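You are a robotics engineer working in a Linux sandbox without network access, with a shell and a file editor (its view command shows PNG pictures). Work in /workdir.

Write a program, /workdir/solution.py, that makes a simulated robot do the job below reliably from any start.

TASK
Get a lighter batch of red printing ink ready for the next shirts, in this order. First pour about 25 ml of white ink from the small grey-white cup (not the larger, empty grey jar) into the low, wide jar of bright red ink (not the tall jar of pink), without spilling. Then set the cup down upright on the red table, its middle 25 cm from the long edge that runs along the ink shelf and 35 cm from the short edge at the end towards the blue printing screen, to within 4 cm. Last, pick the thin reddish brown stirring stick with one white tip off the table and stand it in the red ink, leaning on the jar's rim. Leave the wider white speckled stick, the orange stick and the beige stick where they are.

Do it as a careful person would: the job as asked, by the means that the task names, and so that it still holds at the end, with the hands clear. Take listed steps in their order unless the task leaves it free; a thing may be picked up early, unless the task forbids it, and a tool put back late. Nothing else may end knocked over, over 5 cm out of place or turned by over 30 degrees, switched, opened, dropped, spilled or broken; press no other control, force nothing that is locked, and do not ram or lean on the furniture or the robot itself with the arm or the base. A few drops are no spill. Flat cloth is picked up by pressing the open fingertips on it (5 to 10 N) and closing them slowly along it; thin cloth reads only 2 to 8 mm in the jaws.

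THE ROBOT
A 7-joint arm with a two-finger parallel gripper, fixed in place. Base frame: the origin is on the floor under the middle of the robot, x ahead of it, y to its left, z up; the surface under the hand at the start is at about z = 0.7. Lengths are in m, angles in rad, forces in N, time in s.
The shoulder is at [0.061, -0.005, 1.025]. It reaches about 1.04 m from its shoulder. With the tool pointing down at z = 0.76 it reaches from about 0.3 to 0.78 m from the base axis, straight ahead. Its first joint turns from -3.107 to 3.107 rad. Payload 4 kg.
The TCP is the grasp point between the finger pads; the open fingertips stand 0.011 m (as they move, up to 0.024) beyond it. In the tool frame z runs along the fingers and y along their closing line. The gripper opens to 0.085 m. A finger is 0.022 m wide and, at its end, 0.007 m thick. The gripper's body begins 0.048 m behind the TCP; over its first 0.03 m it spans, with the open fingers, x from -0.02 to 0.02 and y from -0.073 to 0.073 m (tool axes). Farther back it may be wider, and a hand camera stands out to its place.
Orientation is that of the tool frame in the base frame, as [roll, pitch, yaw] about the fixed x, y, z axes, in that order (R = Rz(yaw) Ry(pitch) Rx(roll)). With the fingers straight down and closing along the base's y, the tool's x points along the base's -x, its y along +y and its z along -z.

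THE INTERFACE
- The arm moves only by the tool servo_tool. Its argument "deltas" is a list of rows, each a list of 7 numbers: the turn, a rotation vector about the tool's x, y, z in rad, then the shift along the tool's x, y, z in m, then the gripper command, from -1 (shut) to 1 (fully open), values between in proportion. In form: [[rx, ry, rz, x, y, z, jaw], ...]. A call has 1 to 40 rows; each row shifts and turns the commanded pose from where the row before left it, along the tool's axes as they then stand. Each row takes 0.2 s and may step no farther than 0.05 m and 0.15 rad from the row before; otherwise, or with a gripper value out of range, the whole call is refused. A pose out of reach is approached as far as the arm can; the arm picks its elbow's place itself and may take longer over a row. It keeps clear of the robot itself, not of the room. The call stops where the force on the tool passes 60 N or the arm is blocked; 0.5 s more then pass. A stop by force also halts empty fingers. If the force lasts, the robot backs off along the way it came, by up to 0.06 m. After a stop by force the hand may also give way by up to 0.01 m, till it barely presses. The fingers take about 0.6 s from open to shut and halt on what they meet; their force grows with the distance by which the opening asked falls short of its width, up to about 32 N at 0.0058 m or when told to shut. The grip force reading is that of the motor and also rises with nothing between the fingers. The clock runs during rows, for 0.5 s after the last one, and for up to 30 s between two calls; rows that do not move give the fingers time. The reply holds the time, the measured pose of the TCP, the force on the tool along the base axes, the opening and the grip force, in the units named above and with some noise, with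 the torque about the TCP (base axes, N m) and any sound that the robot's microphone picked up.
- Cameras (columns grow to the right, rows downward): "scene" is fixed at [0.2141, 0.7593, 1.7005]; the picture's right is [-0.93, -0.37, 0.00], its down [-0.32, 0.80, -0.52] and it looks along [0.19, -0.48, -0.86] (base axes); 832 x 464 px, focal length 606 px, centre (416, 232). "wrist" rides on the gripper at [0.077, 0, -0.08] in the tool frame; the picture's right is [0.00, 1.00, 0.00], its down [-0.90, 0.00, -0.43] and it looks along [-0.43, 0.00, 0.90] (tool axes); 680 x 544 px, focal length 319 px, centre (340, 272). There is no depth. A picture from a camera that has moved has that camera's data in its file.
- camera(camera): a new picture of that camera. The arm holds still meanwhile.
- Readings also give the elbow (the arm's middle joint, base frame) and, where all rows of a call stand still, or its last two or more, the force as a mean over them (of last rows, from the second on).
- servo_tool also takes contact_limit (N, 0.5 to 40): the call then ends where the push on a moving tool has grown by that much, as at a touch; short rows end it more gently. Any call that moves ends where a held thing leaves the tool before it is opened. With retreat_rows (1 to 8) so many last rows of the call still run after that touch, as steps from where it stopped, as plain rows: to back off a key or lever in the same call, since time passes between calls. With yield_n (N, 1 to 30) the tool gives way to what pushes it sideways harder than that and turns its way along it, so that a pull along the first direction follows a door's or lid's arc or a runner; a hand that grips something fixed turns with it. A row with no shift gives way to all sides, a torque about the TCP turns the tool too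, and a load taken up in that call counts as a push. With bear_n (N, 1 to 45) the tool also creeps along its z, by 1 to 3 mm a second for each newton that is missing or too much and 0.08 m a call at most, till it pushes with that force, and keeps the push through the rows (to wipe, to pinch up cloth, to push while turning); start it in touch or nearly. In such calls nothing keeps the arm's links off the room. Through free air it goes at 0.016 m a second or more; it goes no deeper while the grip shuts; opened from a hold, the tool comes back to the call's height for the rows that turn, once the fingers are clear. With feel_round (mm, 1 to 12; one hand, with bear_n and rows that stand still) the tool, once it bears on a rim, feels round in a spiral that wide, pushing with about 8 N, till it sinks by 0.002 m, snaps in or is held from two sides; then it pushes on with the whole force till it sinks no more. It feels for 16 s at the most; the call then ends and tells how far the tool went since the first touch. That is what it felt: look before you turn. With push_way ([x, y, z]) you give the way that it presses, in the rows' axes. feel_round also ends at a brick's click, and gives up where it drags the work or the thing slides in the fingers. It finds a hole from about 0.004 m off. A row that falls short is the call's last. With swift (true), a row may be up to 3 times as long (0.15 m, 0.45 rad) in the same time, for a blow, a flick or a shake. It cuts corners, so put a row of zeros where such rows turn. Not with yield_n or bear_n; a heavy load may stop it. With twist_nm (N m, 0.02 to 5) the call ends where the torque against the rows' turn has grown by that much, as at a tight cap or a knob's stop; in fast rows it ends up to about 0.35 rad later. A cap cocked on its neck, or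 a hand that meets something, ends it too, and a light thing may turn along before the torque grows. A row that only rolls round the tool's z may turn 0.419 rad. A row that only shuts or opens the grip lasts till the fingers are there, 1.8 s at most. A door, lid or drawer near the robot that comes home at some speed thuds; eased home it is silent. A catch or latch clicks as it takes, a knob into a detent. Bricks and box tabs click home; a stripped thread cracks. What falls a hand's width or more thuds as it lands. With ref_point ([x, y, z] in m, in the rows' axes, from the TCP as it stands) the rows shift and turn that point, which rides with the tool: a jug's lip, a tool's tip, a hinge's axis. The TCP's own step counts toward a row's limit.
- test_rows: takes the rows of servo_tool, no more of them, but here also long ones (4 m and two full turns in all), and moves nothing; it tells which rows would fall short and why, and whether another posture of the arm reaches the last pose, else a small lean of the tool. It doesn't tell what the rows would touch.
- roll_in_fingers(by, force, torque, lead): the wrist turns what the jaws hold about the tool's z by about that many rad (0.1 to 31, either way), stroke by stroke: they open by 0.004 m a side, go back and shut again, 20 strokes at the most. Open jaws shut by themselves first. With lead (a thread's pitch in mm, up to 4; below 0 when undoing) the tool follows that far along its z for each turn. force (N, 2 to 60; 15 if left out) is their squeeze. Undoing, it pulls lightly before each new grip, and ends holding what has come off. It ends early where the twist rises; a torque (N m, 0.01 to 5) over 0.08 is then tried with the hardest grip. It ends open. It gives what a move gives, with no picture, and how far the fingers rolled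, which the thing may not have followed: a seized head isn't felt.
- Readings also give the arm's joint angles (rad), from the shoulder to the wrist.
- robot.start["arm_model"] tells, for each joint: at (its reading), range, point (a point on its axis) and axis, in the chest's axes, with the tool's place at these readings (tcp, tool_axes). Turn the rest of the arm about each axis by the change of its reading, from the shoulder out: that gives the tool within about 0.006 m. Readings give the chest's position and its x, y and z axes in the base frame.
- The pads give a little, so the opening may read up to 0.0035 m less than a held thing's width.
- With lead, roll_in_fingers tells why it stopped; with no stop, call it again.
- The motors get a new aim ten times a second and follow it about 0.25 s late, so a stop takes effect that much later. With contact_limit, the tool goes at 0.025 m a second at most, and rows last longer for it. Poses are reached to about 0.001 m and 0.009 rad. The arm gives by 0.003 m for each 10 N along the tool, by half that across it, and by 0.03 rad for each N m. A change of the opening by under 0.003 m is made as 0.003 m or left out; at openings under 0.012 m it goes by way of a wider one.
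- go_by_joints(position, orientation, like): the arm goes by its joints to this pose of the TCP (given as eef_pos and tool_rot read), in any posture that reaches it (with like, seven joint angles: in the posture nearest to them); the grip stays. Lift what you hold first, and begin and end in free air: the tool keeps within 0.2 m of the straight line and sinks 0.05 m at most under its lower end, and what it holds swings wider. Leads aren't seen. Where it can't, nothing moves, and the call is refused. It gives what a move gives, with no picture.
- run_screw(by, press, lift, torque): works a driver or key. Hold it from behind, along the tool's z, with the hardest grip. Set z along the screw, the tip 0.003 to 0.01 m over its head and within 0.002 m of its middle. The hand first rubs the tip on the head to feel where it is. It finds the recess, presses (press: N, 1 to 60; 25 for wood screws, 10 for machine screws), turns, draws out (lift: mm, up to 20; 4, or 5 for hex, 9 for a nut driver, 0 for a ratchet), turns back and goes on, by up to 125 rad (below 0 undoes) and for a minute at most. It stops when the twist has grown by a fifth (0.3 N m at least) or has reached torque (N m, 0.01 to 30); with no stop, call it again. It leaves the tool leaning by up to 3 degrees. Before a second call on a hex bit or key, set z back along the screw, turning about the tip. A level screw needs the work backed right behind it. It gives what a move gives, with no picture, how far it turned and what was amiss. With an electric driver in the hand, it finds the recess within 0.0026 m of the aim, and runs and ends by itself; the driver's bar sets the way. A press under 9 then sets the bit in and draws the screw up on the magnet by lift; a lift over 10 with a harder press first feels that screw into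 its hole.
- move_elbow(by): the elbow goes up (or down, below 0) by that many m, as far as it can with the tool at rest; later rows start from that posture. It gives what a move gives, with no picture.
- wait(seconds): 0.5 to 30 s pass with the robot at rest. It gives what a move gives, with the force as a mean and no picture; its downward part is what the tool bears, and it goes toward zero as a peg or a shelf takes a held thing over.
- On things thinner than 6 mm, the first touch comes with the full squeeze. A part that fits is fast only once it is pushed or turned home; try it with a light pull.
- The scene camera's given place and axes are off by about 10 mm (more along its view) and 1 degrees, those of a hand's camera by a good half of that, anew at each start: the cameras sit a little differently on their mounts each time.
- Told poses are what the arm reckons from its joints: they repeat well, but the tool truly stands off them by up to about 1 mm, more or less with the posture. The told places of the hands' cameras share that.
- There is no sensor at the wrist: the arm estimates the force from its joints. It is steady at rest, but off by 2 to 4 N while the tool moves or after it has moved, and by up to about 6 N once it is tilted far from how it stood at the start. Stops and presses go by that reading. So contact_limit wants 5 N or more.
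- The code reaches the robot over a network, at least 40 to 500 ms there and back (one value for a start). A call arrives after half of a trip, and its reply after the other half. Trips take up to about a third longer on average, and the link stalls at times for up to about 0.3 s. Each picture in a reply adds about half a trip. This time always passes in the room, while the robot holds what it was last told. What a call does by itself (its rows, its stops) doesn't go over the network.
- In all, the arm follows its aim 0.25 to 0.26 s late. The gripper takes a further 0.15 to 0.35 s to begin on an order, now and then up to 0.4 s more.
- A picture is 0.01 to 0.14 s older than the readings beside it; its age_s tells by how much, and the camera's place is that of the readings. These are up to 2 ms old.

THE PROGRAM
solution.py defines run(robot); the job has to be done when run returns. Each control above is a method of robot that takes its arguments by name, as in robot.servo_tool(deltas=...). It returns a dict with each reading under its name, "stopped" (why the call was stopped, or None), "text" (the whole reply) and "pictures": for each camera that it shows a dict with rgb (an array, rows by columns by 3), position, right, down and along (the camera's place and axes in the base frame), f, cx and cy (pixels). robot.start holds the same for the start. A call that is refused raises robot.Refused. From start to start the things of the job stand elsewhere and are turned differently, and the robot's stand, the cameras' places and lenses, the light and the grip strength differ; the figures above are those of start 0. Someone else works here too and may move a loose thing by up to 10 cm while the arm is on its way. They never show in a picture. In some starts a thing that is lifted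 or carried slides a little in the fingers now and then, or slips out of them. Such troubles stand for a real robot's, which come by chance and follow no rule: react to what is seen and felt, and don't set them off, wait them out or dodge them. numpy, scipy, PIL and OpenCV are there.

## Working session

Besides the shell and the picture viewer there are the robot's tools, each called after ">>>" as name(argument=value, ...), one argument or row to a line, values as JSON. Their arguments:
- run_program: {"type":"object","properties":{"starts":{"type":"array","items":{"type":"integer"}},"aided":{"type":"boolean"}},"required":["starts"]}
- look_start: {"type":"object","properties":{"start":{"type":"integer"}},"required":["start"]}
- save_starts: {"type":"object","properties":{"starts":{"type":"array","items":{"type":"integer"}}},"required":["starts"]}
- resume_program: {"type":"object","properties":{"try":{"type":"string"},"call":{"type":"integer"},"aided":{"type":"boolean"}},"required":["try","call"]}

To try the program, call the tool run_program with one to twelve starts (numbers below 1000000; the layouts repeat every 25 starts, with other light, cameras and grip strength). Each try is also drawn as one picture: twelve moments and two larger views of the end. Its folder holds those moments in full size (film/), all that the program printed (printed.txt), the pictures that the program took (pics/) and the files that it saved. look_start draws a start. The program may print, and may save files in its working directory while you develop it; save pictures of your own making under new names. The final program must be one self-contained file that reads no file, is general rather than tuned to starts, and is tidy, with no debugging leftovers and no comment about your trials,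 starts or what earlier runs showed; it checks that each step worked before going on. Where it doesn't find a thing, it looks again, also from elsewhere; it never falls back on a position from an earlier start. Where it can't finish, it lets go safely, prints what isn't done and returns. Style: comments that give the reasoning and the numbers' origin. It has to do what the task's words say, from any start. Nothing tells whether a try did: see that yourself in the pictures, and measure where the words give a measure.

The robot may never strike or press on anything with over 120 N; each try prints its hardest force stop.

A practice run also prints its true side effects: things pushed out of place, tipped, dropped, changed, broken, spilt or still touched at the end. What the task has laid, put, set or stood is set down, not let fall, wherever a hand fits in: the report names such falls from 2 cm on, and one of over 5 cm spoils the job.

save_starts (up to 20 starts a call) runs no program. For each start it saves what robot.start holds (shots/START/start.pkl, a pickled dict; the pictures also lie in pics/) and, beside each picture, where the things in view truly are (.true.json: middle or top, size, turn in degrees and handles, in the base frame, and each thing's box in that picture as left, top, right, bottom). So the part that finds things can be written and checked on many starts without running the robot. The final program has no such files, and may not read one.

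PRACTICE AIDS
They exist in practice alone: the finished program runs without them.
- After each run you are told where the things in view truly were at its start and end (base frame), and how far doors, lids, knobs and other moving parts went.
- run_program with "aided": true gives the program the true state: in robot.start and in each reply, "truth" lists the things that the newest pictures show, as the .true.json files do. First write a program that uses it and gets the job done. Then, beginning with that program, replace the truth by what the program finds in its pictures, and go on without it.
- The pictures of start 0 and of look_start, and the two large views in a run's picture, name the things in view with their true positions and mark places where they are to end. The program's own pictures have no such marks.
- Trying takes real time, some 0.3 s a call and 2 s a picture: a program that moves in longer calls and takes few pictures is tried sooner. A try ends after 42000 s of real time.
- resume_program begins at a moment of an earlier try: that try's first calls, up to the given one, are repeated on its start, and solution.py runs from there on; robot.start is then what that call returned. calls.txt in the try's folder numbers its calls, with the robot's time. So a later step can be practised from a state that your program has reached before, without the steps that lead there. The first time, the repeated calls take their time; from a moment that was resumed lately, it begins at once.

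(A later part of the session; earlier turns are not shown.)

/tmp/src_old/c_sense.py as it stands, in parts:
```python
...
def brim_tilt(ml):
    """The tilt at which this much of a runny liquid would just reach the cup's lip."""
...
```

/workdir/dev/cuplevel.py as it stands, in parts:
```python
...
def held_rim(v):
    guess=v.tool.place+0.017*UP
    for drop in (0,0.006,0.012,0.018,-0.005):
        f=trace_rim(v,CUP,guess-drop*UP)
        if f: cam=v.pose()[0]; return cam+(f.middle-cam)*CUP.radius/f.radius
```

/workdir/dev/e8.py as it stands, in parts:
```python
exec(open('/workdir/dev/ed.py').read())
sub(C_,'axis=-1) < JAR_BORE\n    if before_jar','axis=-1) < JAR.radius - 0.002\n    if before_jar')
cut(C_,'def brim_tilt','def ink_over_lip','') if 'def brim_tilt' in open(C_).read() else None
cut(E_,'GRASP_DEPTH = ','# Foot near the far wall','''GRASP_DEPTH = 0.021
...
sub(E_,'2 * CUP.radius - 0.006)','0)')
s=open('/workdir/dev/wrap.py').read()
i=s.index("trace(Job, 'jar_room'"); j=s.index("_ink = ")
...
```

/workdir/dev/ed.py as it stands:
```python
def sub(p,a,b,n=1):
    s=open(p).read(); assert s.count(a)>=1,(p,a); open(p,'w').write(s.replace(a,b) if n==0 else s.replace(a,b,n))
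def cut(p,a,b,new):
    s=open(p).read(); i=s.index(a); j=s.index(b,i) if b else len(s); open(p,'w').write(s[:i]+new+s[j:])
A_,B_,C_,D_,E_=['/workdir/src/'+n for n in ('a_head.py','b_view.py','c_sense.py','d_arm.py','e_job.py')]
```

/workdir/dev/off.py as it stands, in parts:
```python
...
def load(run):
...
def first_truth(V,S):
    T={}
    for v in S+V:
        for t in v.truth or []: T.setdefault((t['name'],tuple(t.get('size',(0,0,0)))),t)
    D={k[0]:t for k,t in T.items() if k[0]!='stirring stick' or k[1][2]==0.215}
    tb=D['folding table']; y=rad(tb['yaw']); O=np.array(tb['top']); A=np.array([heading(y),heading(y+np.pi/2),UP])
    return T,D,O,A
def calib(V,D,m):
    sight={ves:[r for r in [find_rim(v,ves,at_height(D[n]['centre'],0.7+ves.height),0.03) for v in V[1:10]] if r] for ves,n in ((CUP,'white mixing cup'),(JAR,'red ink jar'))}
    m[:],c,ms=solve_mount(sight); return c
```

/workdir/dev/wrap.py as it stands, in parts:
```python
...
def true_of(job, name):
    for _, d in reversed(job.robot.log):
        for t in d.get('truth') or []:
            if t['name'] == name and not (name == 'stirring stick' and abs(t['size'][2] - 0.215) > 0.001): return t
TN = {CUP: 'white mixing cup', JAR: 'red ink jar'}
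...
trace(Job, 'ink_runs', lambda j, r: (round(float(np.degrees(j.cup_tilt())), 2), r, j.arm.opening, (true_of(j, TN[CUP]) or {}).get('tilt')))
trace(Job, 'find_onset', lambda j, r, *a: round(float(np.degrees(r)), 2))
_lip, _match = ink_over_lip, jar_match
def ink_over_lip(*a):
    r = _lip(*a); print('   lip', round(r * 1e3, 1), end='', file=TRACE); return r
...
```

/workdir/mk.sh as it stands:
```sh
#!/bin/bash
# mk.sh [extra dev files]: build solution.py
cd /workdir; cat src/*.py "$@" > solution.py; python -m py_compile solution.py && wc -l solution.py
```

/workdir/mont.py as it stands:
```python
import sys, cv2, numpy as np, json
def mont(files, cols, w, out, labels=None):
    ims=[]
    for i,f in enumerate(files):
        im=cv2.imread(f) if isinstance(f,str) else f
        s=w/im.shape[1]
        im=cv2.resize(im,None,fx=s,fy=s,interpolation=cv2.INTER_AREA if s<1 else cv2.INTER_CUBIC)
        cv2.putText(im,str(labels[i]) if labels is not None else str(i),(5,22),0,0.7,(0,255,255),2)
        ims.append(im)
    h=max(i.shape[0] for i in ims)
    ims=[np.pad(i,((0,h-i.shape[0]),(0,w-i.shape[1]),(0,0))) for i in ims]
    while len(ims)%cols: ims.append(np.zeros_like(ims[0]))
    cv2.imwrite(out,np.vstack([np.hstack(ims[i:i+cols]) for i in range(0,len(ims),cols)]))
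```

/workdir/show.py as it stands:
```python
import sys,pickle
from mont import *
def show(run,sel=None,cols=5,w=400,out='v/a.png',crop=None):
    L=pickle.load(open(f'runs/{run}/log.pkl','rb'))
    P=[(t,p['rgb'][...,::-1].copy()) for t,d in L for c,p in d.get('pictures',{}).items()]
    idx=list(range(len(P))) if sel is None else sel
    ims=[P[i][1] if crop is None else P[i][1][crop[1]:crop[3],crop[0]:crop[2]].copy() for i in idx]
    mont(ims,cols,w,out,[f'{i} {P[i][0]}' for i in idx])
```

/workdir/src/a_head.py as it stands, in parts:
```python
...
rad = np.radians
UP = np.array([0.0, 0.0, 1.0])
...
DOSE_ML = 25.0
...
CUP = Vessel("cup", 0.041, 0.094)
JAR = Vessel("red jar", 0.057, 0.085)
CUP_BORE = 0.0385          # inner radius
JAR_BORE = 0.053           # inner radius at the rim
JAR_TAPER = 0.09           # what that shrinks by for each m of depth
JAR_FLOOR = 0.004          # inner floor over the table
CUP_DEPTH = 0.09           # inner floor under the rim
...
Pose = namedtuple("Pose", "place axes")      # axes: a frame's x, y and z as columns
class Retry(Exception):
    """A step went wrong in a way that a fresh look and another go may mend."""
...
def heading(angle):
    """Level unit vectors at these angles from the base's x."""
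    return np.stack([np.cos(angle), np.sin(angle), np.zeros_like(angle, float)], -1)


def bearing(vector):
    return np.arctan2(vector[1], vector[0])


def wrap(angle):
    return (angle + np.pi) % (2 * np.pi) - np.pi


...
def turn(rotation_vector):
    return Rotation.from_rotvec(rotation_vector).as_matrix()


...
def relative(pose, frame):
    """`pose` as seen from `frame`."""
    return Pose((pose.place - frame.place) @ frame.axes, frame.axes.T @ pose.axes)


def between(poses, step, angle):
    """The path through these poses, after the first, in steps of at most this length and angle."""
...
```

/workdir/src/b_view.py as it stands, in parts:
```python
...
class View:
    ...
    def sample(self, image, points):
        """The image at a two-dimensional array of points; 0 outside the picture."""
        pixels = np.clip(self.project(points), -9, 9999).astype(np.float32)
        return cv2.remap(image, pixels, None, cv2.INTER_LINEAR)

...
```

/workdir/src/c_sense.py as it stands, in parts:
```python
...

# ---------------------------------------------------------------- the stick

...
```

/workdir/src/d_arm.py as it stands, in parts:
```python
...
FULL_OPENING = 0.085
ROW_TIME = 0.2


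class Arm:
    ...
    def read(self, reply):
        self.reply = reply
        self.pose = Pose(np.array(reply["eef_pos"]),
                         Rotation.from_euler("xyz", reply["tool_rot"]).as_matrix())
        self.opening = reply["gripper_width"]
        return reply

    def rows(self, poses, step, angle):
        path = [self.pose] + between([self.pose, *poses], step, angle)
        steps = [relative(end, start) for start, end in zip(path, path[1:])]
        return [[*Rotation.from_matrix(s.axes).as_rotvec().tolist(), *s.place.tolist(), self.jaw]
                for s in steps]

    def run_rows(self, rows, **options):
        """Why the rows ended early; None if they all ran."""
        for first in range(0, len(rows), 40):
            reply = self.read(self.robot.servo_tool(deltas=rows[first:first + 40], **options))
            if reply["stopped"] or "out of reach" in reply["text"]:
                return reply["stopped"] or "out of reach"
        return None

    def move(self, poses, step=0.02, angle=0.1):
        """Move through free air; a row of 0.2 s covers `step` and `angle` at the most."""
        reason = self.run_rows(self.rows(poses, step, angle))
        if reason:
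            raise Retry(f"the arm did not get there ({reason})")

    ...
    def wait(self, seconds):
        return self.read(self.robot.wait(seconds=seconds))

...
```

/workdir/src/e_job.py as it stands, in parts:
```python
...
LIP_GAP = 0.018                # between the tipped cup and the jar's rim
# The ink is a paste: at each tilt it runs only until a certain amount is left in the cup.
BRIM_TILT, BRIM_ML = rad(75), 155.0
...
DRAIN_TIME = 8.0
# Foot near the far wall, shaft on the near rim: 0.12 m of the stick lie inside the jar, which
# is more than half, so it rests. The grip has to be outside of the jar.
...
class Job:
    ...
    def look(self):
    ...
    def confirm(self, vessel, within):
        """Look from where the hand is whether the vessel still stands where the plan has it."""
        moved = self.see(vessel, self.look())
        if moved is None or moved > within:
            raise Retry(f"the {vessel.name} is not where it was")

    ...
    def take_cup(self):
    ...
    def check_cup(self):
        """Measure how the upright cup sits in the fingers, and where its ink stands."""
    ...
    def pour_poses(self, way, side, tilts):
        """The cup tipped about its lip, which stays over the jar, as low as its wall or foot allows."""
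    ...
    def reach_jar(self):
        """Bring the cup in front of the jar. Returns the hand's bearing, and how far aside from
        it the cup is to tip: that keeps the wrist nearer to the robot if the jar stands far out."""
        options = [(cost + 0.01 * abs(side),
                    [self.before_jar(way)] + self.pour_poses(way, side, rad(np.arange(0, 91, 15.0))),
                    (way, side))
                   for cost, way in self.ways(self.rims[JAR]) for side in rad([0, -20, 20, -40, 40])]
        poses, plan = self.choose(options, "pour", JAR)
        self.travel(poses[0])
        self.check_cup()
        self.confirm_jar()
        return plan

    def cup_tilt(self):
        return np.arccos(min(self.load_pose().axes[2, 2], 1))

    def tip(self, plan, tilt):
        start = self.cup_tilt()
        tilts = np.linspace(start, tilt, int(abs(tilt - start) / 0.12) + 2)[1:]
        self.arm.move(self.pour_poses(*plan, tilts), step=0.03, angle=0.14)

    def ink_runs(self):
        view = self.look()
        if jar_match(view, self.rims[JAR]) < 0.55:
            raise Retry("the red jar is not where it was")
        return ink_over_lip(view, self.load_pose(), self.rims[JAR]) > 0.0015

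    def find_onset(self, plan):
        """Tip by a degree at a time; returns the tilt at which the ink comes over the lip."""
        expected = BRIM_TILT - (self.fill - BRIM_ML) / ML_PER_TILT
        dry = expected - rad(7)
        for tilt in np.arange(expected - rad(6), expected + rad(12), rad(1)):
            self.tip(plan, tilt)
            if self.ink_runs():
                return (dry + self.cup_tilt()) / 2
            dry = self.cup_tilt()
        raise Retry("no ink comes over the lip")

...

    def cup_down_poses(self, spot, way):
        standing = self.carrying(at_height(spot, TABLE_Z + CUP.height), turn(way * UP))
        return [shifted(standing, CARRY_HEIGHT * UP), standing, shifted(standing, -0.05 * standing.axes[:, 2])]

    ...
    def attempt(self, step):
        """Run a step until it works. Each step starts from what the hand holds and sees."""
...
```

View /workdir/v/a.png

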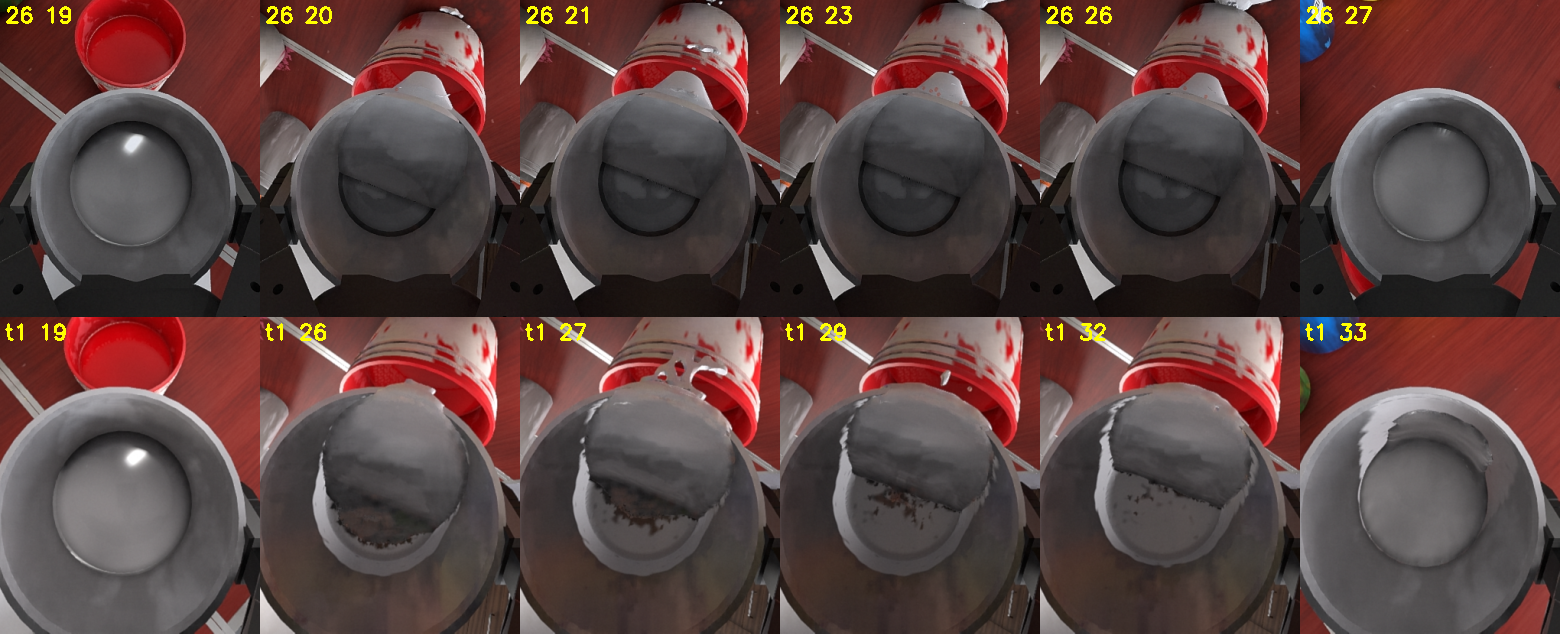

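```bash
cd /workdir && cat > t39.py <<'E'
exec(open('dev/off.py').read()); exec(open('dev/cuplevel.py').read())
# force noise at rest: sideways components of consecutive waits with no move between
import collections
for run in ('006_start0','016_start0','016_start1','016_start26','016_start27'):
    L=pickle.load(open(f'runs/{run}/log.pkl','rb')); S=[];cur=[]
    for t,d in L:
        n=d.get('call',('',))[0]
        if 'mean force' in d and (n=='wait' or n==''): cur.append([d['t']]+d['mean force'])
        elif 'eef_pos' in d:
            if len(cur)>1: S.append(np.array(cur))
            cur=[]
    if len(cur)>1: S.append(np.array(cur))
    D=collections.defaultdict(list)
    for s in S:
        for i in range(len(s)):
            for j in range(i+1,len(s)): D[round(s[j,0]-s[i,0])]+=list(s[j,1:3]-s[i,1:3])
    print(run,{k:(round(float(np.sqrt(np.mean(np.square(v)))),3),len(v)) for k,v in sorted(D.items())})
def level_volume(tilt,s):
    a=np.linspace(-CUP_BORE,CUP_BORE,801); d=np.clip(np.tan(tilt)*(a-s),0,CUP_DEPTH); return 1e6*(d*2*np.sqrt(CUP_BORE**2-a**2)).sum()*(a[1]-a[0])
V,S,m=load('016_start26'); T,D,O,A=first_truth(V,S); c=calib(V,D,m)
k=[i for i,v in enumerate(V) if 'check_cup' in v.tag][2]
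v=V[k]; rim=held_rim(v); way=bearing(v.tool.axes[:,0]); hold=relative(v.tool,Pose(rim,turn(way*UP)))
for v in V[k:]:
    axes=v.tool.axes@hold.axes.T; rim=v.tool.place-axes@hold.place; tilt=np.arccos(min(1,axes[2,2]))
    if tilt<1: continue
    b=bearing(-UP@axes); o=heading(b)@axes.T; p=heading(b+np.pi/2)@axes.T
    s=np.arange(-0.02,0.02,0.0001); pts=rim-CUP_DEPTH*axes[:,2]+s[:,None]*o+np.linspace(-.025,.025,51)[:,None,None]*p
    prof=v.sample(v.rgb.mean(-1),pts).mean(0); g=ndimage.gaussian_filter1d(prof,5,order=1); e=s[g.argmax()]
    print(v.read['t'],round(np.degrees(tilt),2),round(e*1e3,1),round(level_volume(tilt,e),1),v.read.get('mean force'))
E
python t39.py
```

```text
006_start0 {2: (0.022, 64), 4: (0.036, 48), 5: (0.039, 54), 7: (0.061, 16)}
016_start0 {2: (0.024, 8), 3: (0.027, 6), 5: (0.03, 4), 7: (0.041, 2)}
016_start1 {2: (0.017, 10), 3: (0.014, 8), 5: (0.021, 6), 6: (0.019, 4), 8: (0.0, 2)}
016_start26 {2: (0.014, 10), 3: (0.016, 8), 5: (0.015, 6), 6: (0.017, 4), 8: (0.025, 2)}
016_start27 {1: (0.011, 12), 3: (0.019, 10), 4: (0.025, 8), 5: (0.03, 6), 7: (0.034, 4), 8: (0.035, 2)}
101.0 66.6 -8.8 140.0 None
103.7 70.79 -0.9 112.9 [1.37, -1.39, -1.59]
105.3 70.92 -0.3 109.8 [1.39, -1.37, -1.49]
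106.9 70.92 0.1 107.4 [1.39, -1.39, -1.45]
108.5 70.92 0.4 105.6 [1.38, -1.38, -1.43]
110.0 70.92 0.6 104.4 [1.38, -1.36, -1.41]
111.6 70.92 0.8 103.2 [1.39, -1.36, -1.4]
```

```bash
cd /workdir && cat > dev/e9.py <<'E'
exec(open('/workdir/dev/ed.py').read())
o=open('/workdir/dev/old_c_sense.txt').read(); b=o[o.index('def brim_tilt'):o.index('# ---------------------------------------------------------------- the stick')]
sub(C_,'def ink_over_lip',b+'def ink_over_lip')
sub(A_,'JAR_TAPER = 0.09           # what that shrinks by for each m of depth\n','')
sub(D_,'ROW_TIME = 0.2\n','')
sub(D_,'''    def rows(self, poses, step, angle):
        path = [self.pose] + between([self.pose, *poses], step, angle)
''','''    def rows(self, poses, step, angle, start=None):
        """Rows through these poses, from the measured pose unless `start` tells the commanded one."""
        path = [start or self.pose] + between([start or self.pose, *poses], step, angle)
''')
sub(D_,'def move(self, poses, step=0.02, angle=0.1):','def move(self, poses, step=0.02, angle=0.1, start=None):')
sub(D_,'reason = self.run_rows(self.rows(poses, step, angle))\n        if reason:','reason = self.run_rows(self.rows(poses, step, angle, start))\n        if reason:')
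cut(E_,'# The ink is a paste','# Foot near the far wall','')
cut(E_,'    def find_onset','    def cup_down_poses','''    def nudge(self, plan, start, end):
        """A small change of tilt. Counted from the commanded pose, the arm's errors do not add up."""
        before, after = self.pour_poses(*plan, (start, end))
        self.arm.move([after], step=0.03, angle=0.14, start=before)

    def start_flow(self, plan):
        """Tip in small steps until ink comes over the lip, then on to where it runs well."""
        brim = brim_tilt(self.fill)
        tilt = dry = brim
        self.tip(plan, tilt)
        while not self.ink_runs():
            if tilt > rad(90):
                raise Retry("no ink comes over the lip")
            dry, step = self.cup_tilt(), rad(2 if tilt < brim + rad(15) else 1)
            self.nudge(plan, tilt, tilt + step)
            tilt += step
        onset = (dry + self.cup_tilt()) / 2
        self.nudge(plan, tilt, onset + rad(4.5 if onset > brim + rad(14) else 9))
        return onset

    def drain(self):
        self.arm.wait(5)

    def pour(self):
        if self.poured:
            return
        if self.load is not CUP:
            self.take_cup()
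        plan = self.reach_jar()
        if not self.fill:
            raise Retry("the white ink's level cannot be made out")
        try:
            self.tip(plan, rad(30))
            self.confirm(JAR, 0.008)
            self.start_flow(plan)
            self.poured = DOSE_ML
            self.drain()
        finally:
            self.tip(plan, 0)

''')
sub('/workdir/dev/wrap.py',"'find_onset'","'start_flow'")
E
python dev/e9.py && cat > dev/x_dose.py <<'E'

LIP_AHEAD = 0.085
def jar_match(*a): return 1
_confirm = Job.confirm
Job.confirm = lambda self, vessel, within: _confirm(self, vessel, within) if vessel is CUP else None
def drain(self):
    t0 = self.robot.t; F = []
    while self.robot.t < t0 + 7 and not (len(F) > 1 and F[-1][1] - F[0][1] > 0.115):
        r = self.arm.wait(0.5); F.append((round(r['t'] - t0, 1), r['mean force'][2]))
    print('tilt', round(np.degrees(self.cup_tilt()), 2), 'F', ' '.join(f'{t}:{round(100 * (f - F[0][1]))}' for t, f in F))
Job.drain = drain
_onset = Job.start_flow
def start_flow(self, plan):
    r = _onset(self, plan); print('fill', round(self.fill, 1), 'brim', round(np.degrees(brim_tilt(self.fill)), 1), 'onset', round(np.degrees(r), 2)); return r
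Job.start_flow = start_flow
def _run(robot):
    T0 = time.time(); job = Job(robot); job.attempt(job.survey); job.attempt(job.take_cup)
    job.pour(); job.arm.wait(1); job.check_cup(); print('real', round(time.time() - T0))
E
./mk.sh dev/wrap.py dev/x_dose.py
```

```text
1353 solution.py
```

>>> run_program(
  starts=[2,3,4,5,6,7,8,9],
  aided=true,
)

```text
start 2: the program ran to its end; ended at 113 s after 55 calls; force stops 0; side effects: white cup is still touched; picture: runs/017_start2/film.png
truly, at the start (base frame, m): white mixing cup middle [0.414, 0.419, 0.747], turned 52.0 degrees; red ink jar middle [0.624, 0.405, 0.743], turned -70.0 degrees; folding table top [0.58, 0.297, 0.7], turned -45.0 degrees; stirring stick middle [0.652, 0.073, 0.702], turned -45.0 degrees; sponge middle [0.274, 0.394, 0.718]; paper sheet middle [0.292, 0.394, 0.7], its own corners [[0.202, 0.314, 0.7], [0.352, 0.29, 0.7], [0.381, 0.474, 0.7], [0.231, 0.498, 0.7]], 100% lying open
truly, at the end (base frame, m): white mixing cup middle [0.649, 0.369, 0.851], turned -1.0 degrees; red ink jar middle [0.624, 0.405, 0.743], turned -70.0 degrees; folding table top [0.58, 0.297, 0.7], turned -45.0 degrees; stirring stick middle [0.652, 0.073, 0.702], turned -45.0 degrees; stirring stick middle [0.743, 0.542, 0.811], turned 179.0 degrees; green jar middle [0.742, 0.526, 0.78], turned -45.0 degrees; pink jar middle [0.646, 0.584, 0.778], turned -45.0 degrees; blue jar middle [0.843, 0.483, 0.778], turned -45.0 degrees; stirring stick middle [0.881, 0.378, 0.757], turned -86.0 degrees; yellow mixing cup middle [0.924, 0.382, 0.729], turned -45.0 degrees; oil pouch middle [0.915, 0.163, 0.802], turned -45.0 degrees; empty grey jar middle [0.444, 0.678, 0.766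], turned -45.0 degrees; paper sheet middle [0.292, 0.394, 0.7], its own corners [[0.202, 0.314, 0.7], [0.352, 0.29, 0.7], [0.381, 0.474, 0.7], [0.231, 0.498, 0.7]], 100% lying open; sponge middle [0.274, 0.394, 0.718]; orange jar middle [1.057, 0.291, 0.763], turned -45.0 degrees
fill 162.0 brim 55.8 onset 55.92
tilt 65.06 F 1.2:0 2.3:0 3.5:1 4.6:-1 5.7:1 6.8:5 8.0:2
real 551
end at 112.3 calls 54 low elbow 1.2591

start 3: the program ran to its end; ended at 134 s after 79 calls; force stops 0; side effects: white cup is still touched; picture: runs/017_start3/film.png
truly, at the start (base frame, m): white mixing cup middle [0.348, -0.009, 0.747], turned -161.0 degrees; red ink jar middle [0.506, -0.102, 0.743], turned -138.0 degrees; folding table top [0.47, -0.15, 0.7], turned -90.0 degrees; stirring stick middle [0.362, -0.36, 0.702], turned -90.0 degrees; open mixing tub middle [0.39, 0.325, 0.748], turned -90.0 degrees; sponge middle [0.322, 0.135, 0.718]; empty grey jar middle [0.643, 0.215, 0.766], turned -90.0 degrees; paper sheet middle [0.335, 0.122, 0.7], its own corners [[0.215, 0.129, 0.7], [0.304, 0.006, 0.7], [0.455, 0.115, 0.7], [0.366, 0.238, 0.7]], 100% lying open; spray head middle [0.65, 0.46, 0.788], turned -90.0 degrees; flat stick middle [0.314, 0.368, 0.702], turned 1.0 degrees
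truly, at the end (base frame, m): white mixing cup middle [0.522, -0.06, 0.849], turned 159.0 degrees; red ink jar middle [0.506, -0.102, 0.743], turned -138.0 degrees; folding table top [0.47, -0.15, 0.7], turned -90.0 degrees; stirring stick middle [0.362, -0.36, 0.702], turned -90.0 degrees; pink jar middle [0.72, 0.006, 0.778], turned -90.0 degrees; stirring stick middle [0.758, -0.093, 0.811], turned 134.0 degrees; green jar middle [0.747, -0.103, 0.78], turned -90.0 degrees; paper sheet middle [0.335, 0.122, 0.7], its own corners [[0.215, 0.129, 0.7], [0.304, 0.006, 0.7], [0.455, 0.115, 0.7], [0.366, 0.238, 0.7]], 100% lying open; sponge middle [0.322, 0.135, 0.718]; blue jar middle [0.788, -0.205, 0.778], turned -90.0 degrees; empty grey jar middle [0.643, 0.215, 0.766], turned -90.0 degrees; stirring stick middle [0.74, -0.306, 0.757], turned -131.0 degrees; yellow mixing cup middle [0.773, -0.334, 0.729], turned -90.0 degrees; open mixing tub middle [0.39, 0.325, 0.748], turned -90.0 degrees; oil pouch middle [0.612, -0.483, 0.802], turned -90.0 degrees
fill 148.2 brim 57.7 onset 76.4
tilt 80.94 F 1.1:0 2.3:-4 3.4:0 4.6:1 5.8:-2 6.9:-4 8.0:0
real 692
end at 133.3 calls 74 low elbow 1.285

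start 4: the program ran to its end; ended at 120 s after 54 calls; force stops 0; side effects: white cup is still touched; picture: runs/017_start4/film.png
truly, at the start (base frame, m): white mixing cup middle [0.566, 0.543, 0.747], turned 36.0 degrees; red ink jar middle [0.68, 0.412, 0.743], turned 73.0 degrees; folding table top [0.615, 0.332, 0.7], turned -45.0 degrees; stirring stick middle [0.688, 0.108, 0.702], turned -45.0 degrees
truly, at the end (base frame, m): white mixing cup middle [0.651, 0.444, 0.851], turned 79.0 degrees; red ink jar middle [0.68, 0.412, 0.743], turned 73.0 degrees; folding table top [0.615, 0.332, 0.7], turned -45.0 degrees; stirring stick middle [0.688, 0.108, 0.702], turned -45.0 degrees; stirring stick middle [0.778, 0.577, 0.811], turned 179.0 degrees; green jar middle [0.778, 0.561, 0.78], turned -45.0 degrees; pink jar middle [0.682, 0.619, 0.778], turned -45.0 degrees; blue jar middle [0.879, 0.518, 0.778], turned -45.0 degrees; stirring stick middle [0.917, 0.413, 0.757], turned -86.0 degrees; empty grey jar middle [0.479, 0.713, 0.766], turned -45.0 degrees; yellow mixing cup middle [0.96, 0.416, 0.729], turned -45.0 degrees; paper sheet middle [0.327, 0.429, 0.7], its own corners [[0.238, 0.349, 0.7], [0.388, 0.325, 0.7], [0.417, 0.509, 0.7], [0.267, 0.533, 0.7]], 100% lying open; sponge middle [0.309, 0.429, 0.718]; oil pouch middle [0.951, 0.197, 0.802], turned -45.0 degrees
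fill 153.3 brim 57.0 onset 57.0
tilt 66.14 F 1.2:0 2.4:0 3.6:-2 4.9:-2 6.2:-4 7.5:-3
real 559
end at 119.2 calls 53 low elbow 1.1849

start 5: the program ran to its end; ended at 117 s after 75 calls; force stops 0; side effects: spilled 37 ml or g; white cup is still touched; something was spilt; picture: runs/017_start5/film.png
truly, at the start (base frame, m): white mixing cup middle [0.268, 0.329, 0.747], turned -146.0 degrees; red ink jar middle [0.447, 0.421, 0.743], turned 35.0 degrees; folding table top [0.403, 0.332, 0.7], turned -45.0 degrees; stirring stick middle [0.476, 0.108, 0.702], turned -45.0 degrees; sponge middle [0.097, 0.429, 0.718]; paper sheet middle [0.115, 0.429, 0.7], its own corners [[0.026, 0.349, 0.7], [0.176, 0.325, 0.7], [0.205, 0.509, 0.7], [0.055, 0.533, 0.7]], 100% lying open; pink jar middle [0.47, 0.619, 0.778], turned -45.0 degrees; empty grey jar middle [0.267, 0.713, 0.766], turned -45.0 degrees; open mixing tub middle [0.011, 0.612, 0.748], turned -45.0 degrees; stirring stick middle [0.566, 0.577, 0.811], turned 179.0 degrees
truly, at the end (base frame, m): white mixing cup middle [0.486, 0.402, 0.85], turned -153.0 degrees; red ink jar middle [0.447, 0.421, 0.743], turned 35.0 degrees; folding table top [0.403, 0.332, 0.7], turned -45.0 degrees; stirring stick middle [0.476, 0.108, 0.702], turned -45.0 degrees; stirring stick middle [0.566, 0.577, 0.811], turned 179.0 degrees; green jar middle [0.566, 0.561, 0.78], turned -45.0 degrees; blue jar middle [0.667, 0.518, 0.778], turned -45.0 degrees; pink jar middle [0.47, 0.619, 0.778], turned -45.0 degrees; stirring stick middle [0.704, 0.413, 0.757], turned -86.0 degrees; yellow mixing cup middle [0.747, 0.416, 0.729], turned -45.0 degrees; oil pouch middle [0.739, 0.197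, 0.802], turned -45.0 degrees; empty grey jar middle [0.267, 0.713, 0.766], turned -45.0 degrees; paper sheet middle [0.115, 0.429, 0.7], its own corners [[0.026, 0.349, 0.7], [0.176, 0.325, 0.7], [0.205, 0.509, 0.7], [0.055, 0.533, 0.7]], 100% lying open; sponge middle [0.097, 0.429, 0.718]; orange jar middle [0.88, 0.326, 0.763], turned -45.0 degrees
fill 160.7 brim 55.9 onset 76.22
tilt 80.71 F 1.1:0 2.2:10 3.3:15
real 892
end at 116.7 calls 74 low elbow 1.1509

start 6: the program ran to its end; ended at 128 s after 67 calls; force stops 0; side effects: spilled 15 ml or g; white cup is still touched; something was spilt; picture: runs/017_start6/film.png
truly, at the start (base frame, m): white mixing cup middle [0.592, 0.132, 0.747], turned -8.0 degrees; red ink jar middle [0.498, -0.067, 0.743], turned 147.0 degrees; folding table top [0.47, -0.1, 0.7], turned -90.0 degrees; stirring stick middle [0.362, -0.31, 0.702], turned -90.0 degrees; red jar top [0.498, -0.067, 0.704], turned 147.0 degrees; oil pouch middle [0.612, -0.433, 0.802], turned -90.0 degrees; stirring stick middle [0.74, -0.256, 0.757], turned -131.0 degrees
truly, at the end (base frame, m): white mixing cup middle [0.515, -0.11, 0.85], turned -69.0 degrees; red ink jar middle [0.498, -0.067, 0.743], turned 147.0 degrees; stirring stick middle [0.362, -0.31, 0.702], turned -90.0 degrees; red jar top [0.498, -0.067, 0.704], turned 147.0 degrees; stirring stick middle [0.758, -0.043, 0.811], turned 134.0 degrees; green jar middle [0.747, -0.053, 0.78], turned -90.0 degrees; pink jar middle [0.72, 0.056, 0.778], turned -90.0 degrees; stirring stick middle [0.74, -0.256, 0.757], turned -131.0 degrees; blue jar middle [0.788, -0.155, 0.778], turned -90.0 degrees; yellow mixing cup middle [0.773,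 -0.284, 0.729], turned -90.0 degrees; oil pouch middle [0.612, -0.433, 0.802], turned -90.0 degrees; paper sheet middle [0.335, 0.172, 0.7], its own corners [[0.215, 0.179, 0.7], [0.304, 0.056, 0.7], [0.455, 0.165, 0.7], [0.366, 0.288, 0.7]], 100% lying open; sponge middle [0.322, 0.185, 0.718]; empty grey jar middle [0.643, 0.265, 0.766], turned -90.0 degrees
fill 129.9 brim 60.3 onset 75.2
tilt 79.53 F 1.3:0 2.5:6 3.7:8 4.9:10 6.1:12
real 410
end at 127.6 calls 66 low elbow 1.251

start 7: the program ran to its end; ended at 114 s after 52 calls; force stops 0; side effects: white cup is still touched; picture: runs/017_start7/film.png
truly, at the start (base frame, m): white mixing cup middle [0.345, 0.389, 0.747], turned 46.0 degrees; red ink jar middle [0.524, 0.346, 0.743], turned 64.0 degrees; folding table top [0.474, 0.262, 0.7], turned -45.0 degrees; stirring stick middle [0.546, 0.037, 0.702], turned -45.0 degrees
truly, at the end (base frame, m): white mixing cup middle [0.554, 0.314, 0.849], turned 21.0 degrees; red ink jar middle [0.524, 0.346, 0.743], turned 64.0 degrees; folding table top [0.474, 0.262, 0.7], turned -45.0 degrees; stirring stick middle [0.546, 0.037, 0.702], turned -45.0 degrees; stirring stick middle [0.637, 0.507, 0.811], turned 179.0 degrees; green jar middle [0.636, 0.491, 0.78], turned -45.0 degrees; blue jar middle [0.737, 0.448, 0.778], turned -45.0 degrees; stirring stick middle [0.775, 0.342, 0.757], turned -86.0 degrees; pink jar middle [0.54, 0.549, 0.778], turned -45.0 degrees; yellow mixing cup middle [0.818, 0.346, 0.729], turned -45.0 degrees; oil pouch middle [0.809, 0.127, 0.802], turned -45.0 degrees; paper sheet middle [0.186, 0.359, 0.7], its own corners [[0.096, 0.279, 0.7], [0.246, 0.255, 0.7], [0.275, 0.439, 0.7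], [0.125, 0.462, 0.7]], 100% lying open; empty grey jar middle [0.338, 0.642, 0.766], turned -45.0 degrees; orange jar middle [0.951, 0.256, 0.763], turned -45.0 degrees; sponge middle [0.168, 0.359, 0.718]
fill 165.5 brim 55.3 onset 55.46
tilt 64.47 F 1.2:0 2.4:-2 3.6:1 4.8:6 5.9:7 7.1:4
real 522
end at 113.9 calls 51 low elbow 1.2871

start 8: the program ran to its end; ended at 135 s after 68 calls; force stops 0; side effects: spilled 11 ml or g; white cup is still touched; something was spilt; picture: runs/017_start8/film.png
truly, at the start (base frame, m): white mixing cup middle [0.365, 0.2, 0.747], turned -40.0 degrees; red ink jar middle [0.498, 0.359, 0.743], turned 22.0 degrees; folding table top [0.474, 0.262, 0.7], turned -45.0 degrees; stirring stick middle [0.546, 0.037, 0.702], turned -45.0 degrees; red jar top [0.498, 0.359, 0.704], turned 22.0 degrees
truly, at the end (base frame, m): white mixing cup middle [0.533, 0.328, 0.844], turned -40.0 degrees; red ink jar middle [0.498, 0.359, 0.743], turned 22.0 degrees; folding table top [0.474, 0.262, 0.7], turned -45.0 degrees; stirring stick middle [0.546, 0.037, 0.702], turned -45.0 degrees; red jar top [0.498, 0.359, 0.704], turned 22.0 degrees; stirring stick middle [0.637, 0.507, 0.811], turned 179.0 degrees; green jar middle [0.636, 0.491, 0.78], turned -45.0 degrees; pink jar middle [0.54, 0.549, 0.778], turned -45.0 degrees; blue jar middle [0.737, 0.448, 0.778], turned -45.0 degrees; stirring stick middle [0.775, 0.342, 0.757], turned -86.0 degrees; yellow mixing cup middle [0.818, 0.346, 0.729], turned -45.0 degrees; oil pouch middle [0.809, 0.127, 0.802], turned -45.0 degrees; empty grey jar middle [0.338, 0.642, 0.766], turned -45.0 degrees; paper sheet middle [0.186, 0.359, 0.7], its own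 corners [[0.096, 0.279, 0.7], [0.246, 0.255, 0.7], [0.275, 0.439, 0.7], [0.125, 0.462, 0.7]], 100% lying open; sponge middle [0.168, 0.359, 0.718]; orange jar middle [0.951, 0.256, 0.763], turned -45.0 degrees
fill 153.0 brim 57.0 onset 71.88
tilt 76.36 F 1.3:0 2.6:4 4.0:5 5.3:7 6.6:7 7.9:10
real 427
end at 134.6 calls 67 low elbow 1.1981

start 9: the program ran to its end; ended at 134 s after 73 calls; force stops 0; side effects: spilled 39 ml or g; white cup is still touched; something was spilt; picture: runs/017_start9/film.png
truly, at the start (base frame, m): white mixing cup middle [0.346, 0.564, 0.747], turned -133.0 degrees; red ink jar middle [0.423, 0.457, 0.743], turned -147.0 degrees; folding table top [0.368, 0.368, 0.7], turned -45.0 degrees; stirring stick middle [0.44, 0.143, 0.702], turned -45.0 degrees; oil pouch middle [0.703, 0.233, 0.802], turned -45.0 degrees
truly, at the end (base frame, m): white mixing cup middle [0.459, 0.434, 0.849], turned -148.0 degrees; red ink jar middle [0.423, 0.457, 0.743], turned -147.0 degrees; stirring stick middle [0.44, 0.143, 0.702], turned -45.0 degrees; stirring stick middle [0.531, 0.612, 0.811], turned 179.0 degrees; green jar middle [0.53, 0.597, 0.78], turned -45.0 degrees; blue jar middle [0.631, 0.554, 0.778], turned -45.0 degrees; stirring stick middle [0.669, 0.448, 0.757], turned -86.0 degrees; pink jar middle [0.434, 0.655, 0.778], turned -45.0 degrees; yellow mixing cup middle [0.712, 0.452, 0.729], turned -45.0 degrees; oil pouch middle [0.703, 0.233, 0.802], turned -45.0 degrees; empty grey jar middle [0.232, 0.748, 0.766], turned -45.0 degrees; orange jar middle [0.845, 0.362, 0.763], turned -45.0 degrees; paper sheet middle [0.08, 0.465, 0.7], its own corners [[-0.01, 0.385, 0.7], [0.14,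 0.361, 0.7], [0.169, 0.545, 0.7], [0.019, 0.568, 0.7]], 100% lying open; sponge middle [0.061, 0.465, 0.718]
fill 162.7 brim 55.7 onset 75.41
tilt 80.23 F 1.3:0 2.6:10 4.0:17
real 870
end at 133.8 calls 72 low elbow 1.2451
```

```bash
cd /workdir; for s in 3 5 6 8 9; do echo "== $s" $(grep "ink_runs" runs/017_start$s/trace.txt | sed -E 's/ *lip ([0-9.]+).*\(([0-9.]+), .*, ([0-9]+)\)/\2(\3):\1/'); grep -h check_cup runs/017_start$s/trace.txt | tail -2| cut -c1-130; done; python -c "
from show import *
import pickle
ims=[];lab=[]
for s in (2,3,4,5,6,7,8,9):
    L=pickle.load(open(f'runs/017_start{s}/log.pkl','rb'))
    P=[(t,p['rgb'][...,::-1].copy()) for t,d in L for c,p in d.get('pictures',{}).items()]
    k=[i for i,(t,_) in enumerate(P) if 'ink_runs' in t]
    ims.append(P[k[-1]][1][130:460,170:510].copy()); lab.append(f'{s}')
mont(ims,4,340,'v/a.png',lab)
" && echo ok
```

```text
== 3 57.96(58):0.6 59.91(60):1.0 61.94(62):0.6 63.81(64):0.8 65.72(66):0.6 68.07(68):0.4 69.71(70):0.6 71.72(72):0.6 73.88(74):0.6 74.9(75):0.8 75.81(76):0.8 76.99(77):3.4
[100.9] check_cup: ('hold', [-1.5, 1.3, -21.7], 'fill', 148, 'w', 0.0787, 23.0, ([1.0, -1.0, 0.7], 0))
[133.3] check_cup: ('hold', [-1.1, 0.6, -21.8], 'fill', 148, 'w', 0.0787, 22.8, ([-0.0, -1.4, 0.7], 0))
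== 5 55.83(56):0.4 57.88(58):0.2 59.65(60):0.2 61.73(62):0.2 63.59(64):0.4 65.97(66):0.2 67.81(68):0.2 70.05(70):0.4 71.71(72):0.4 72.66(73):0.4 73.7(74):0.4 74.7(75):0.4 75.67(76):0.2 76.76(77):8.0
[90.5] check_cup: ('hold', [-0.9, -0.5, -20.4], 'fill', 161, 'w', 0.08, 26.6, ([0.5, 0.5, 1.0], 0))
[116.7] check_cup: ('hold', [-0.7, -1.0, -20.5], 'fill', 161, 'w', 0.08, 26.5, ([-0.1, 0.7, 0.7], 0))
== 6 60.51(54):0.8 62.51(57):0.6 64.4(58):0.6 66.23(60):0.4 68.3(62):0.4 70.19(64):0.6 72.02(66):0.8 74.2(68):0.8 76.2(70):9.2
[99.4] check_cup: ('hold', [0.2, 0.5, -19.9], 'fill', 130, 'w', 0.0799, 23.0, ([-0.9, 0.5, 0.1], 0))
[127.6] check_cup: ('hold', [2.2, 0.6, -20.3], 'fill', 130, 'w', 0.0799, 23.0, ([-2.0, 4.6, 1.3], 6))
== 8 57.03(49):0.4 58.97(51):0.6 60.86(53):1.0 62.72(55):0.6 64.66(57):0.4 66.77(59):0.6 68.85(61):0.4 71.12(63):0.6 72.65(65):8.0
[101.7] check_cup: ('hold', [1.4, 0.1, -21.9], 'fill', 153, 'w', 0.078, 21.4, ([-1.0, 0.9, 0.7], 1))
[134.6] check_cup: ('hold', [4.8, -0.5, -18.5], 'fill', 153, 'w', 0.0772, 19.6, ([-6.9, 3.4, 2.4], 9))
== 9 55.62(56):0.4 57.9(58):0.2 59.77(60):0.4 61.65(62):0.4 63.75(64):0.6 65.66(66):0.4 67.73(68):0.8 69.87(70):0.6 71.58(71):0.6 72.75(73):0.4 73.92(74):0.4 74.82(75):0.6 76.01(76):7.0
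[98.2] check_cup: ('hold', [-1.2, 0.1, -20.5], 'fill', 163, 'w', 0.0792, 32.4, ([2.0, -0.4, -0.8], 0))
[133.8] check_cup: ('hold', [1.6, -0.0, -19.7], 'fill', 163, 'w', 0.0776, 27.6, ([-0.1, -0.5, -0.0], 2))
ok
```

View /workdir/v/a.png

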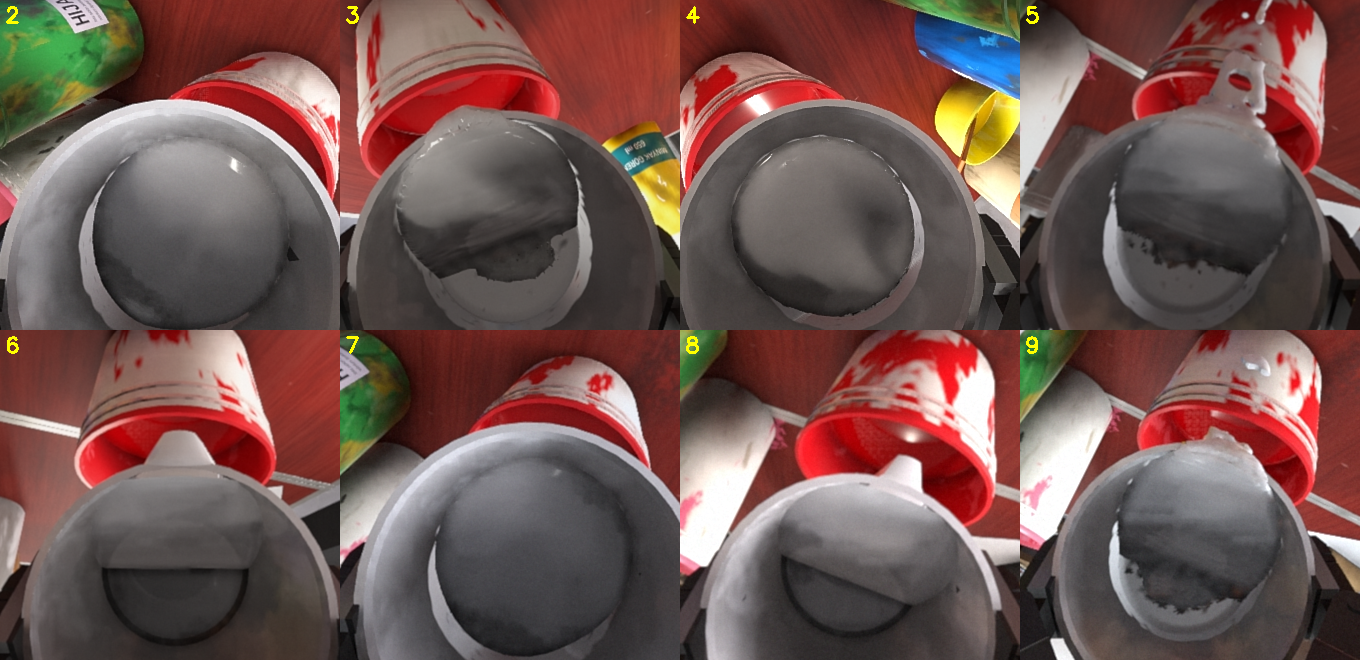

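```bash
cd /workdir && python -c "
from show import *
import pickle,glob
ims=[];lab=[]
for s in (3,5):
    L=pickle.load(open(f'runs/017_start{s}/log.pkl','rb'))
    P=[(t,p['rgb'][...,::-1].copy()) for t,d in L for c,p in d.get('pictures',{}).items()]
    k=[i for i,(t,_) in enumerate(P) if 'ink_runs' in t]
    for i in (k[-4],k[-3],k[-2],k[-1],len(P)-1): ims.append(P[i][1][180:544,170:510].copy()); lab.append(f'{s} {i}')
mont(ims,5,300,'v/a.png',lab)
print(sorted(glob.glob('runs/017_start3/film/*'))[-3:])
" && echo ok; tail -12 runs/017_start3/calls.txt | cut -c1-150
```

```text
['runs/017_start3/film/09_114s.png', 'runs/017_start3/film/10_121s.png', 'runs/017_start3/film/11_134s.png']
ok
68 118.8 s camera
69 119.7 s servo_tool
70 120.8 s wait
71 122.0 s wait
72 123.1 s wait
73 124.3 s wait
74 125.5 s wait
75 126.6 s wait
76 127.7 s wait
77 131.6 s servo_tool
78 133.3 s wait
79 133.4 s camera
```

View /workdir/v/a.png

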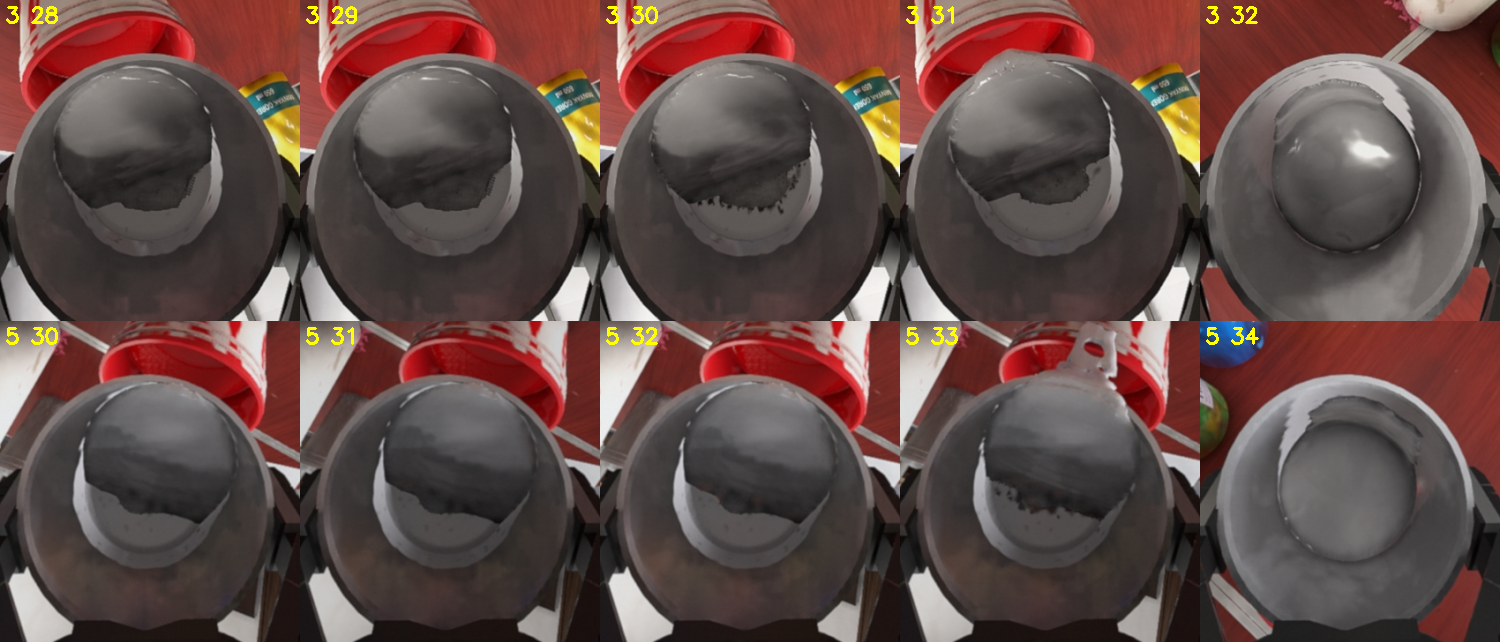

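```bash
cd /workdir && cat > t40.py <<'E'
import pickle,numpy as np,cv2
for run in ('016_start1','016_start27','016_start26'):
    L=pickle.load(open(f'runs/{run}/log.pkl','rb')); last=None; P=[]
    for t,d in L:
        if 'eef_pos' in d: last=d
        if 'drain' in t and 'pictures' in d and d['pictures']: P.append((last,d['pictures']['wrist']))
    g0=None
    for r,p in P:
        g=cv2.GaussianBlur(np.log(p['rgb'].astype(np.float32).mean(-1)+10),(0,0),1.2)
        if g0 is None: g0=g; print(run,p['position'],p['along'],r['eef_pos'],[k for k in p if k!='rgb'])
        out=[]
        for sl in (np.s_[20:200,20:200],np.s_[20:200,480:660]):
            a,b=g0[sl],g[sl]; gy,gx=np.gradient((a+b)/2); A=np.c_[gx.ravel(),gy.ravel(),np.ones(a.size),a.ravel()]
            out+=list(np.linalg.lstsq(A,(a-b).ravel(),rcond=None)[0][:2])
        print(r['t'],r['mean force'][2],np.round((np.array(p['position'])-P[0][1]['position'])*1e3,3),np.round(out,3))
E
python t40.py
```

```text
016_start1 [0.5758 0.3405 0.8713] [-0.8433  0.3509 -0.4071] [0.4709, 0.3708, 0.8581] ['position', 'right', 'down', 'along', 'f', 'cx', 'cy', 'age_s']
112.9 -2.22 [0. 0. 0.] [0. 0. 0. 0.]
114.5 -2.12 [0. 0. 0.] [-0.074 -0.081  1.159  3.966]
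116.0 -2.05 [0. 0. 0.] [-0.015 -0.09   1.138  3.997]
117.6 -1.99 [0. 0. 0.] [-0.078 -0.093  1.024  3.858]
119.2 -1.94 [0. 0. 0.] [-0.028 -0.102  0.951  3.674]
120.7 -1.92 [0. 0. 0.] [-0.031 -0.087  0.962  3.568]
016_start27 [0.7214 0.2624 0.8574] [-0.3783  0.8766 -0.2975] [0.6581, 0.3523, 0.8509] ['position', 'right', 'down', 'along', 'f', 'cx', 'cy', 'age_s']
105.3 -1.8 [0. 0. 0.] [0. 0. 0. 0.]
106.6 -1.69 [0. 0. 0.] [-0.022 -0.031 -0.953  1.84 ]
107.9 -1.63 [0. 0. 0.] [-0.024 -0.041 -0.665  1.566]
109.2 -1.57 [0. 0. 0.] [ 0.063 -0.042 -0.456  1.356]
110.6 -1.52 [0. 0. 0.] [ 0.022 -0.051 -0.123  1.324]
111.9 -1.48 [0. 0. 0.] [-0.006 -0.047  0.033  1.231]
113.2 -1.43 [0. 0. 0.] [ 0.026 -0.052 -0.121  1.146]
016_start26 [0.5599 0.3169 0.8947] [-0.7028  0.4645 -0.5388] [0.464, 0.3629, 0.8653] ['position', 'right', 'down', 'along', 'f', 'cx', 'cy', 'age_s']
103.7 -1.59 [0. 0. 0.] [0. 0. 0. 0.]
105.3 -1.49 [0. 0. 0.] [-0.154 -0.065  4.286  0.796]
106.9 -1.45 [0. 0. 0.] [-0.163 -0.083  4.112  0.827]
108.5 -1.43 [0. 0. 0.] [-0.163 -0.048  3.741  0.791]
110.0 -1.41 [0. 0. 0.] [-0.149 -0.064  3.549  0.837]
111.6 -1.4 [0. 0. 0.] [-0.124 -0.088  3.452  0.795]
```

```bash
cd /workdir && python - <<'E'
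exec(open('/workdir/dev/ed.py').read())
sub(E_,"for side in rad([0, -20, 20, -40, 40])]","for side in SIDES]")
sub(E_,"LIP_AHEAD = ","SIDES = rad([0, -20, 20, -40, 40])\nLIP_AHEAD = ")
E
cat > dev/x_dose.py <<'E'

LIP_AHEAD = 0.085
SIDES = rad([-45, 45])
def _run(robot):
    T0 = time.time(); job = Job(robot); job.attempt(job.survey); job.attempt(job.take_cup); arm = job.arm
    plan = job.reach_jar(); brim = brim_tilt(job.fill); extra = 16 + 8 * ((job.fill * 100) % 1)
    job.tip(plan, rad(40)); job.look(); job.tip(plan, brim + rad(extra)); t0 = robot.t; F = []
    while robot.t < t0 + 8:
        arm.run_rows([[0] * 6 + [arm.jaw]] * 2); F.append((round(robot.t - t0, 1), arm.reply['mean force'][2])); job.look()
    print('fill', round(job.fill, 1), 'brim', round(np.degrees(brim), 1), 'tilt', round(np.degrees(job.cup_tilt()), 1), 'true', true_of(job, TN[CUP])['tilt'], 'grip', arm.reply['gripper_force'],
          'F', ' '.join(f'{t}:{round(100 * (f - F[0][1]))}' for t, f in F))
    job.tip(plan, 0)
    for k in range(2): arm.wait(2.5); job.check_cup()
    print('real', round(time.time() - T0))
E
./mk.sh dev/wrap.py dev/x_dose.py
```

```text
1350 solution.py
```

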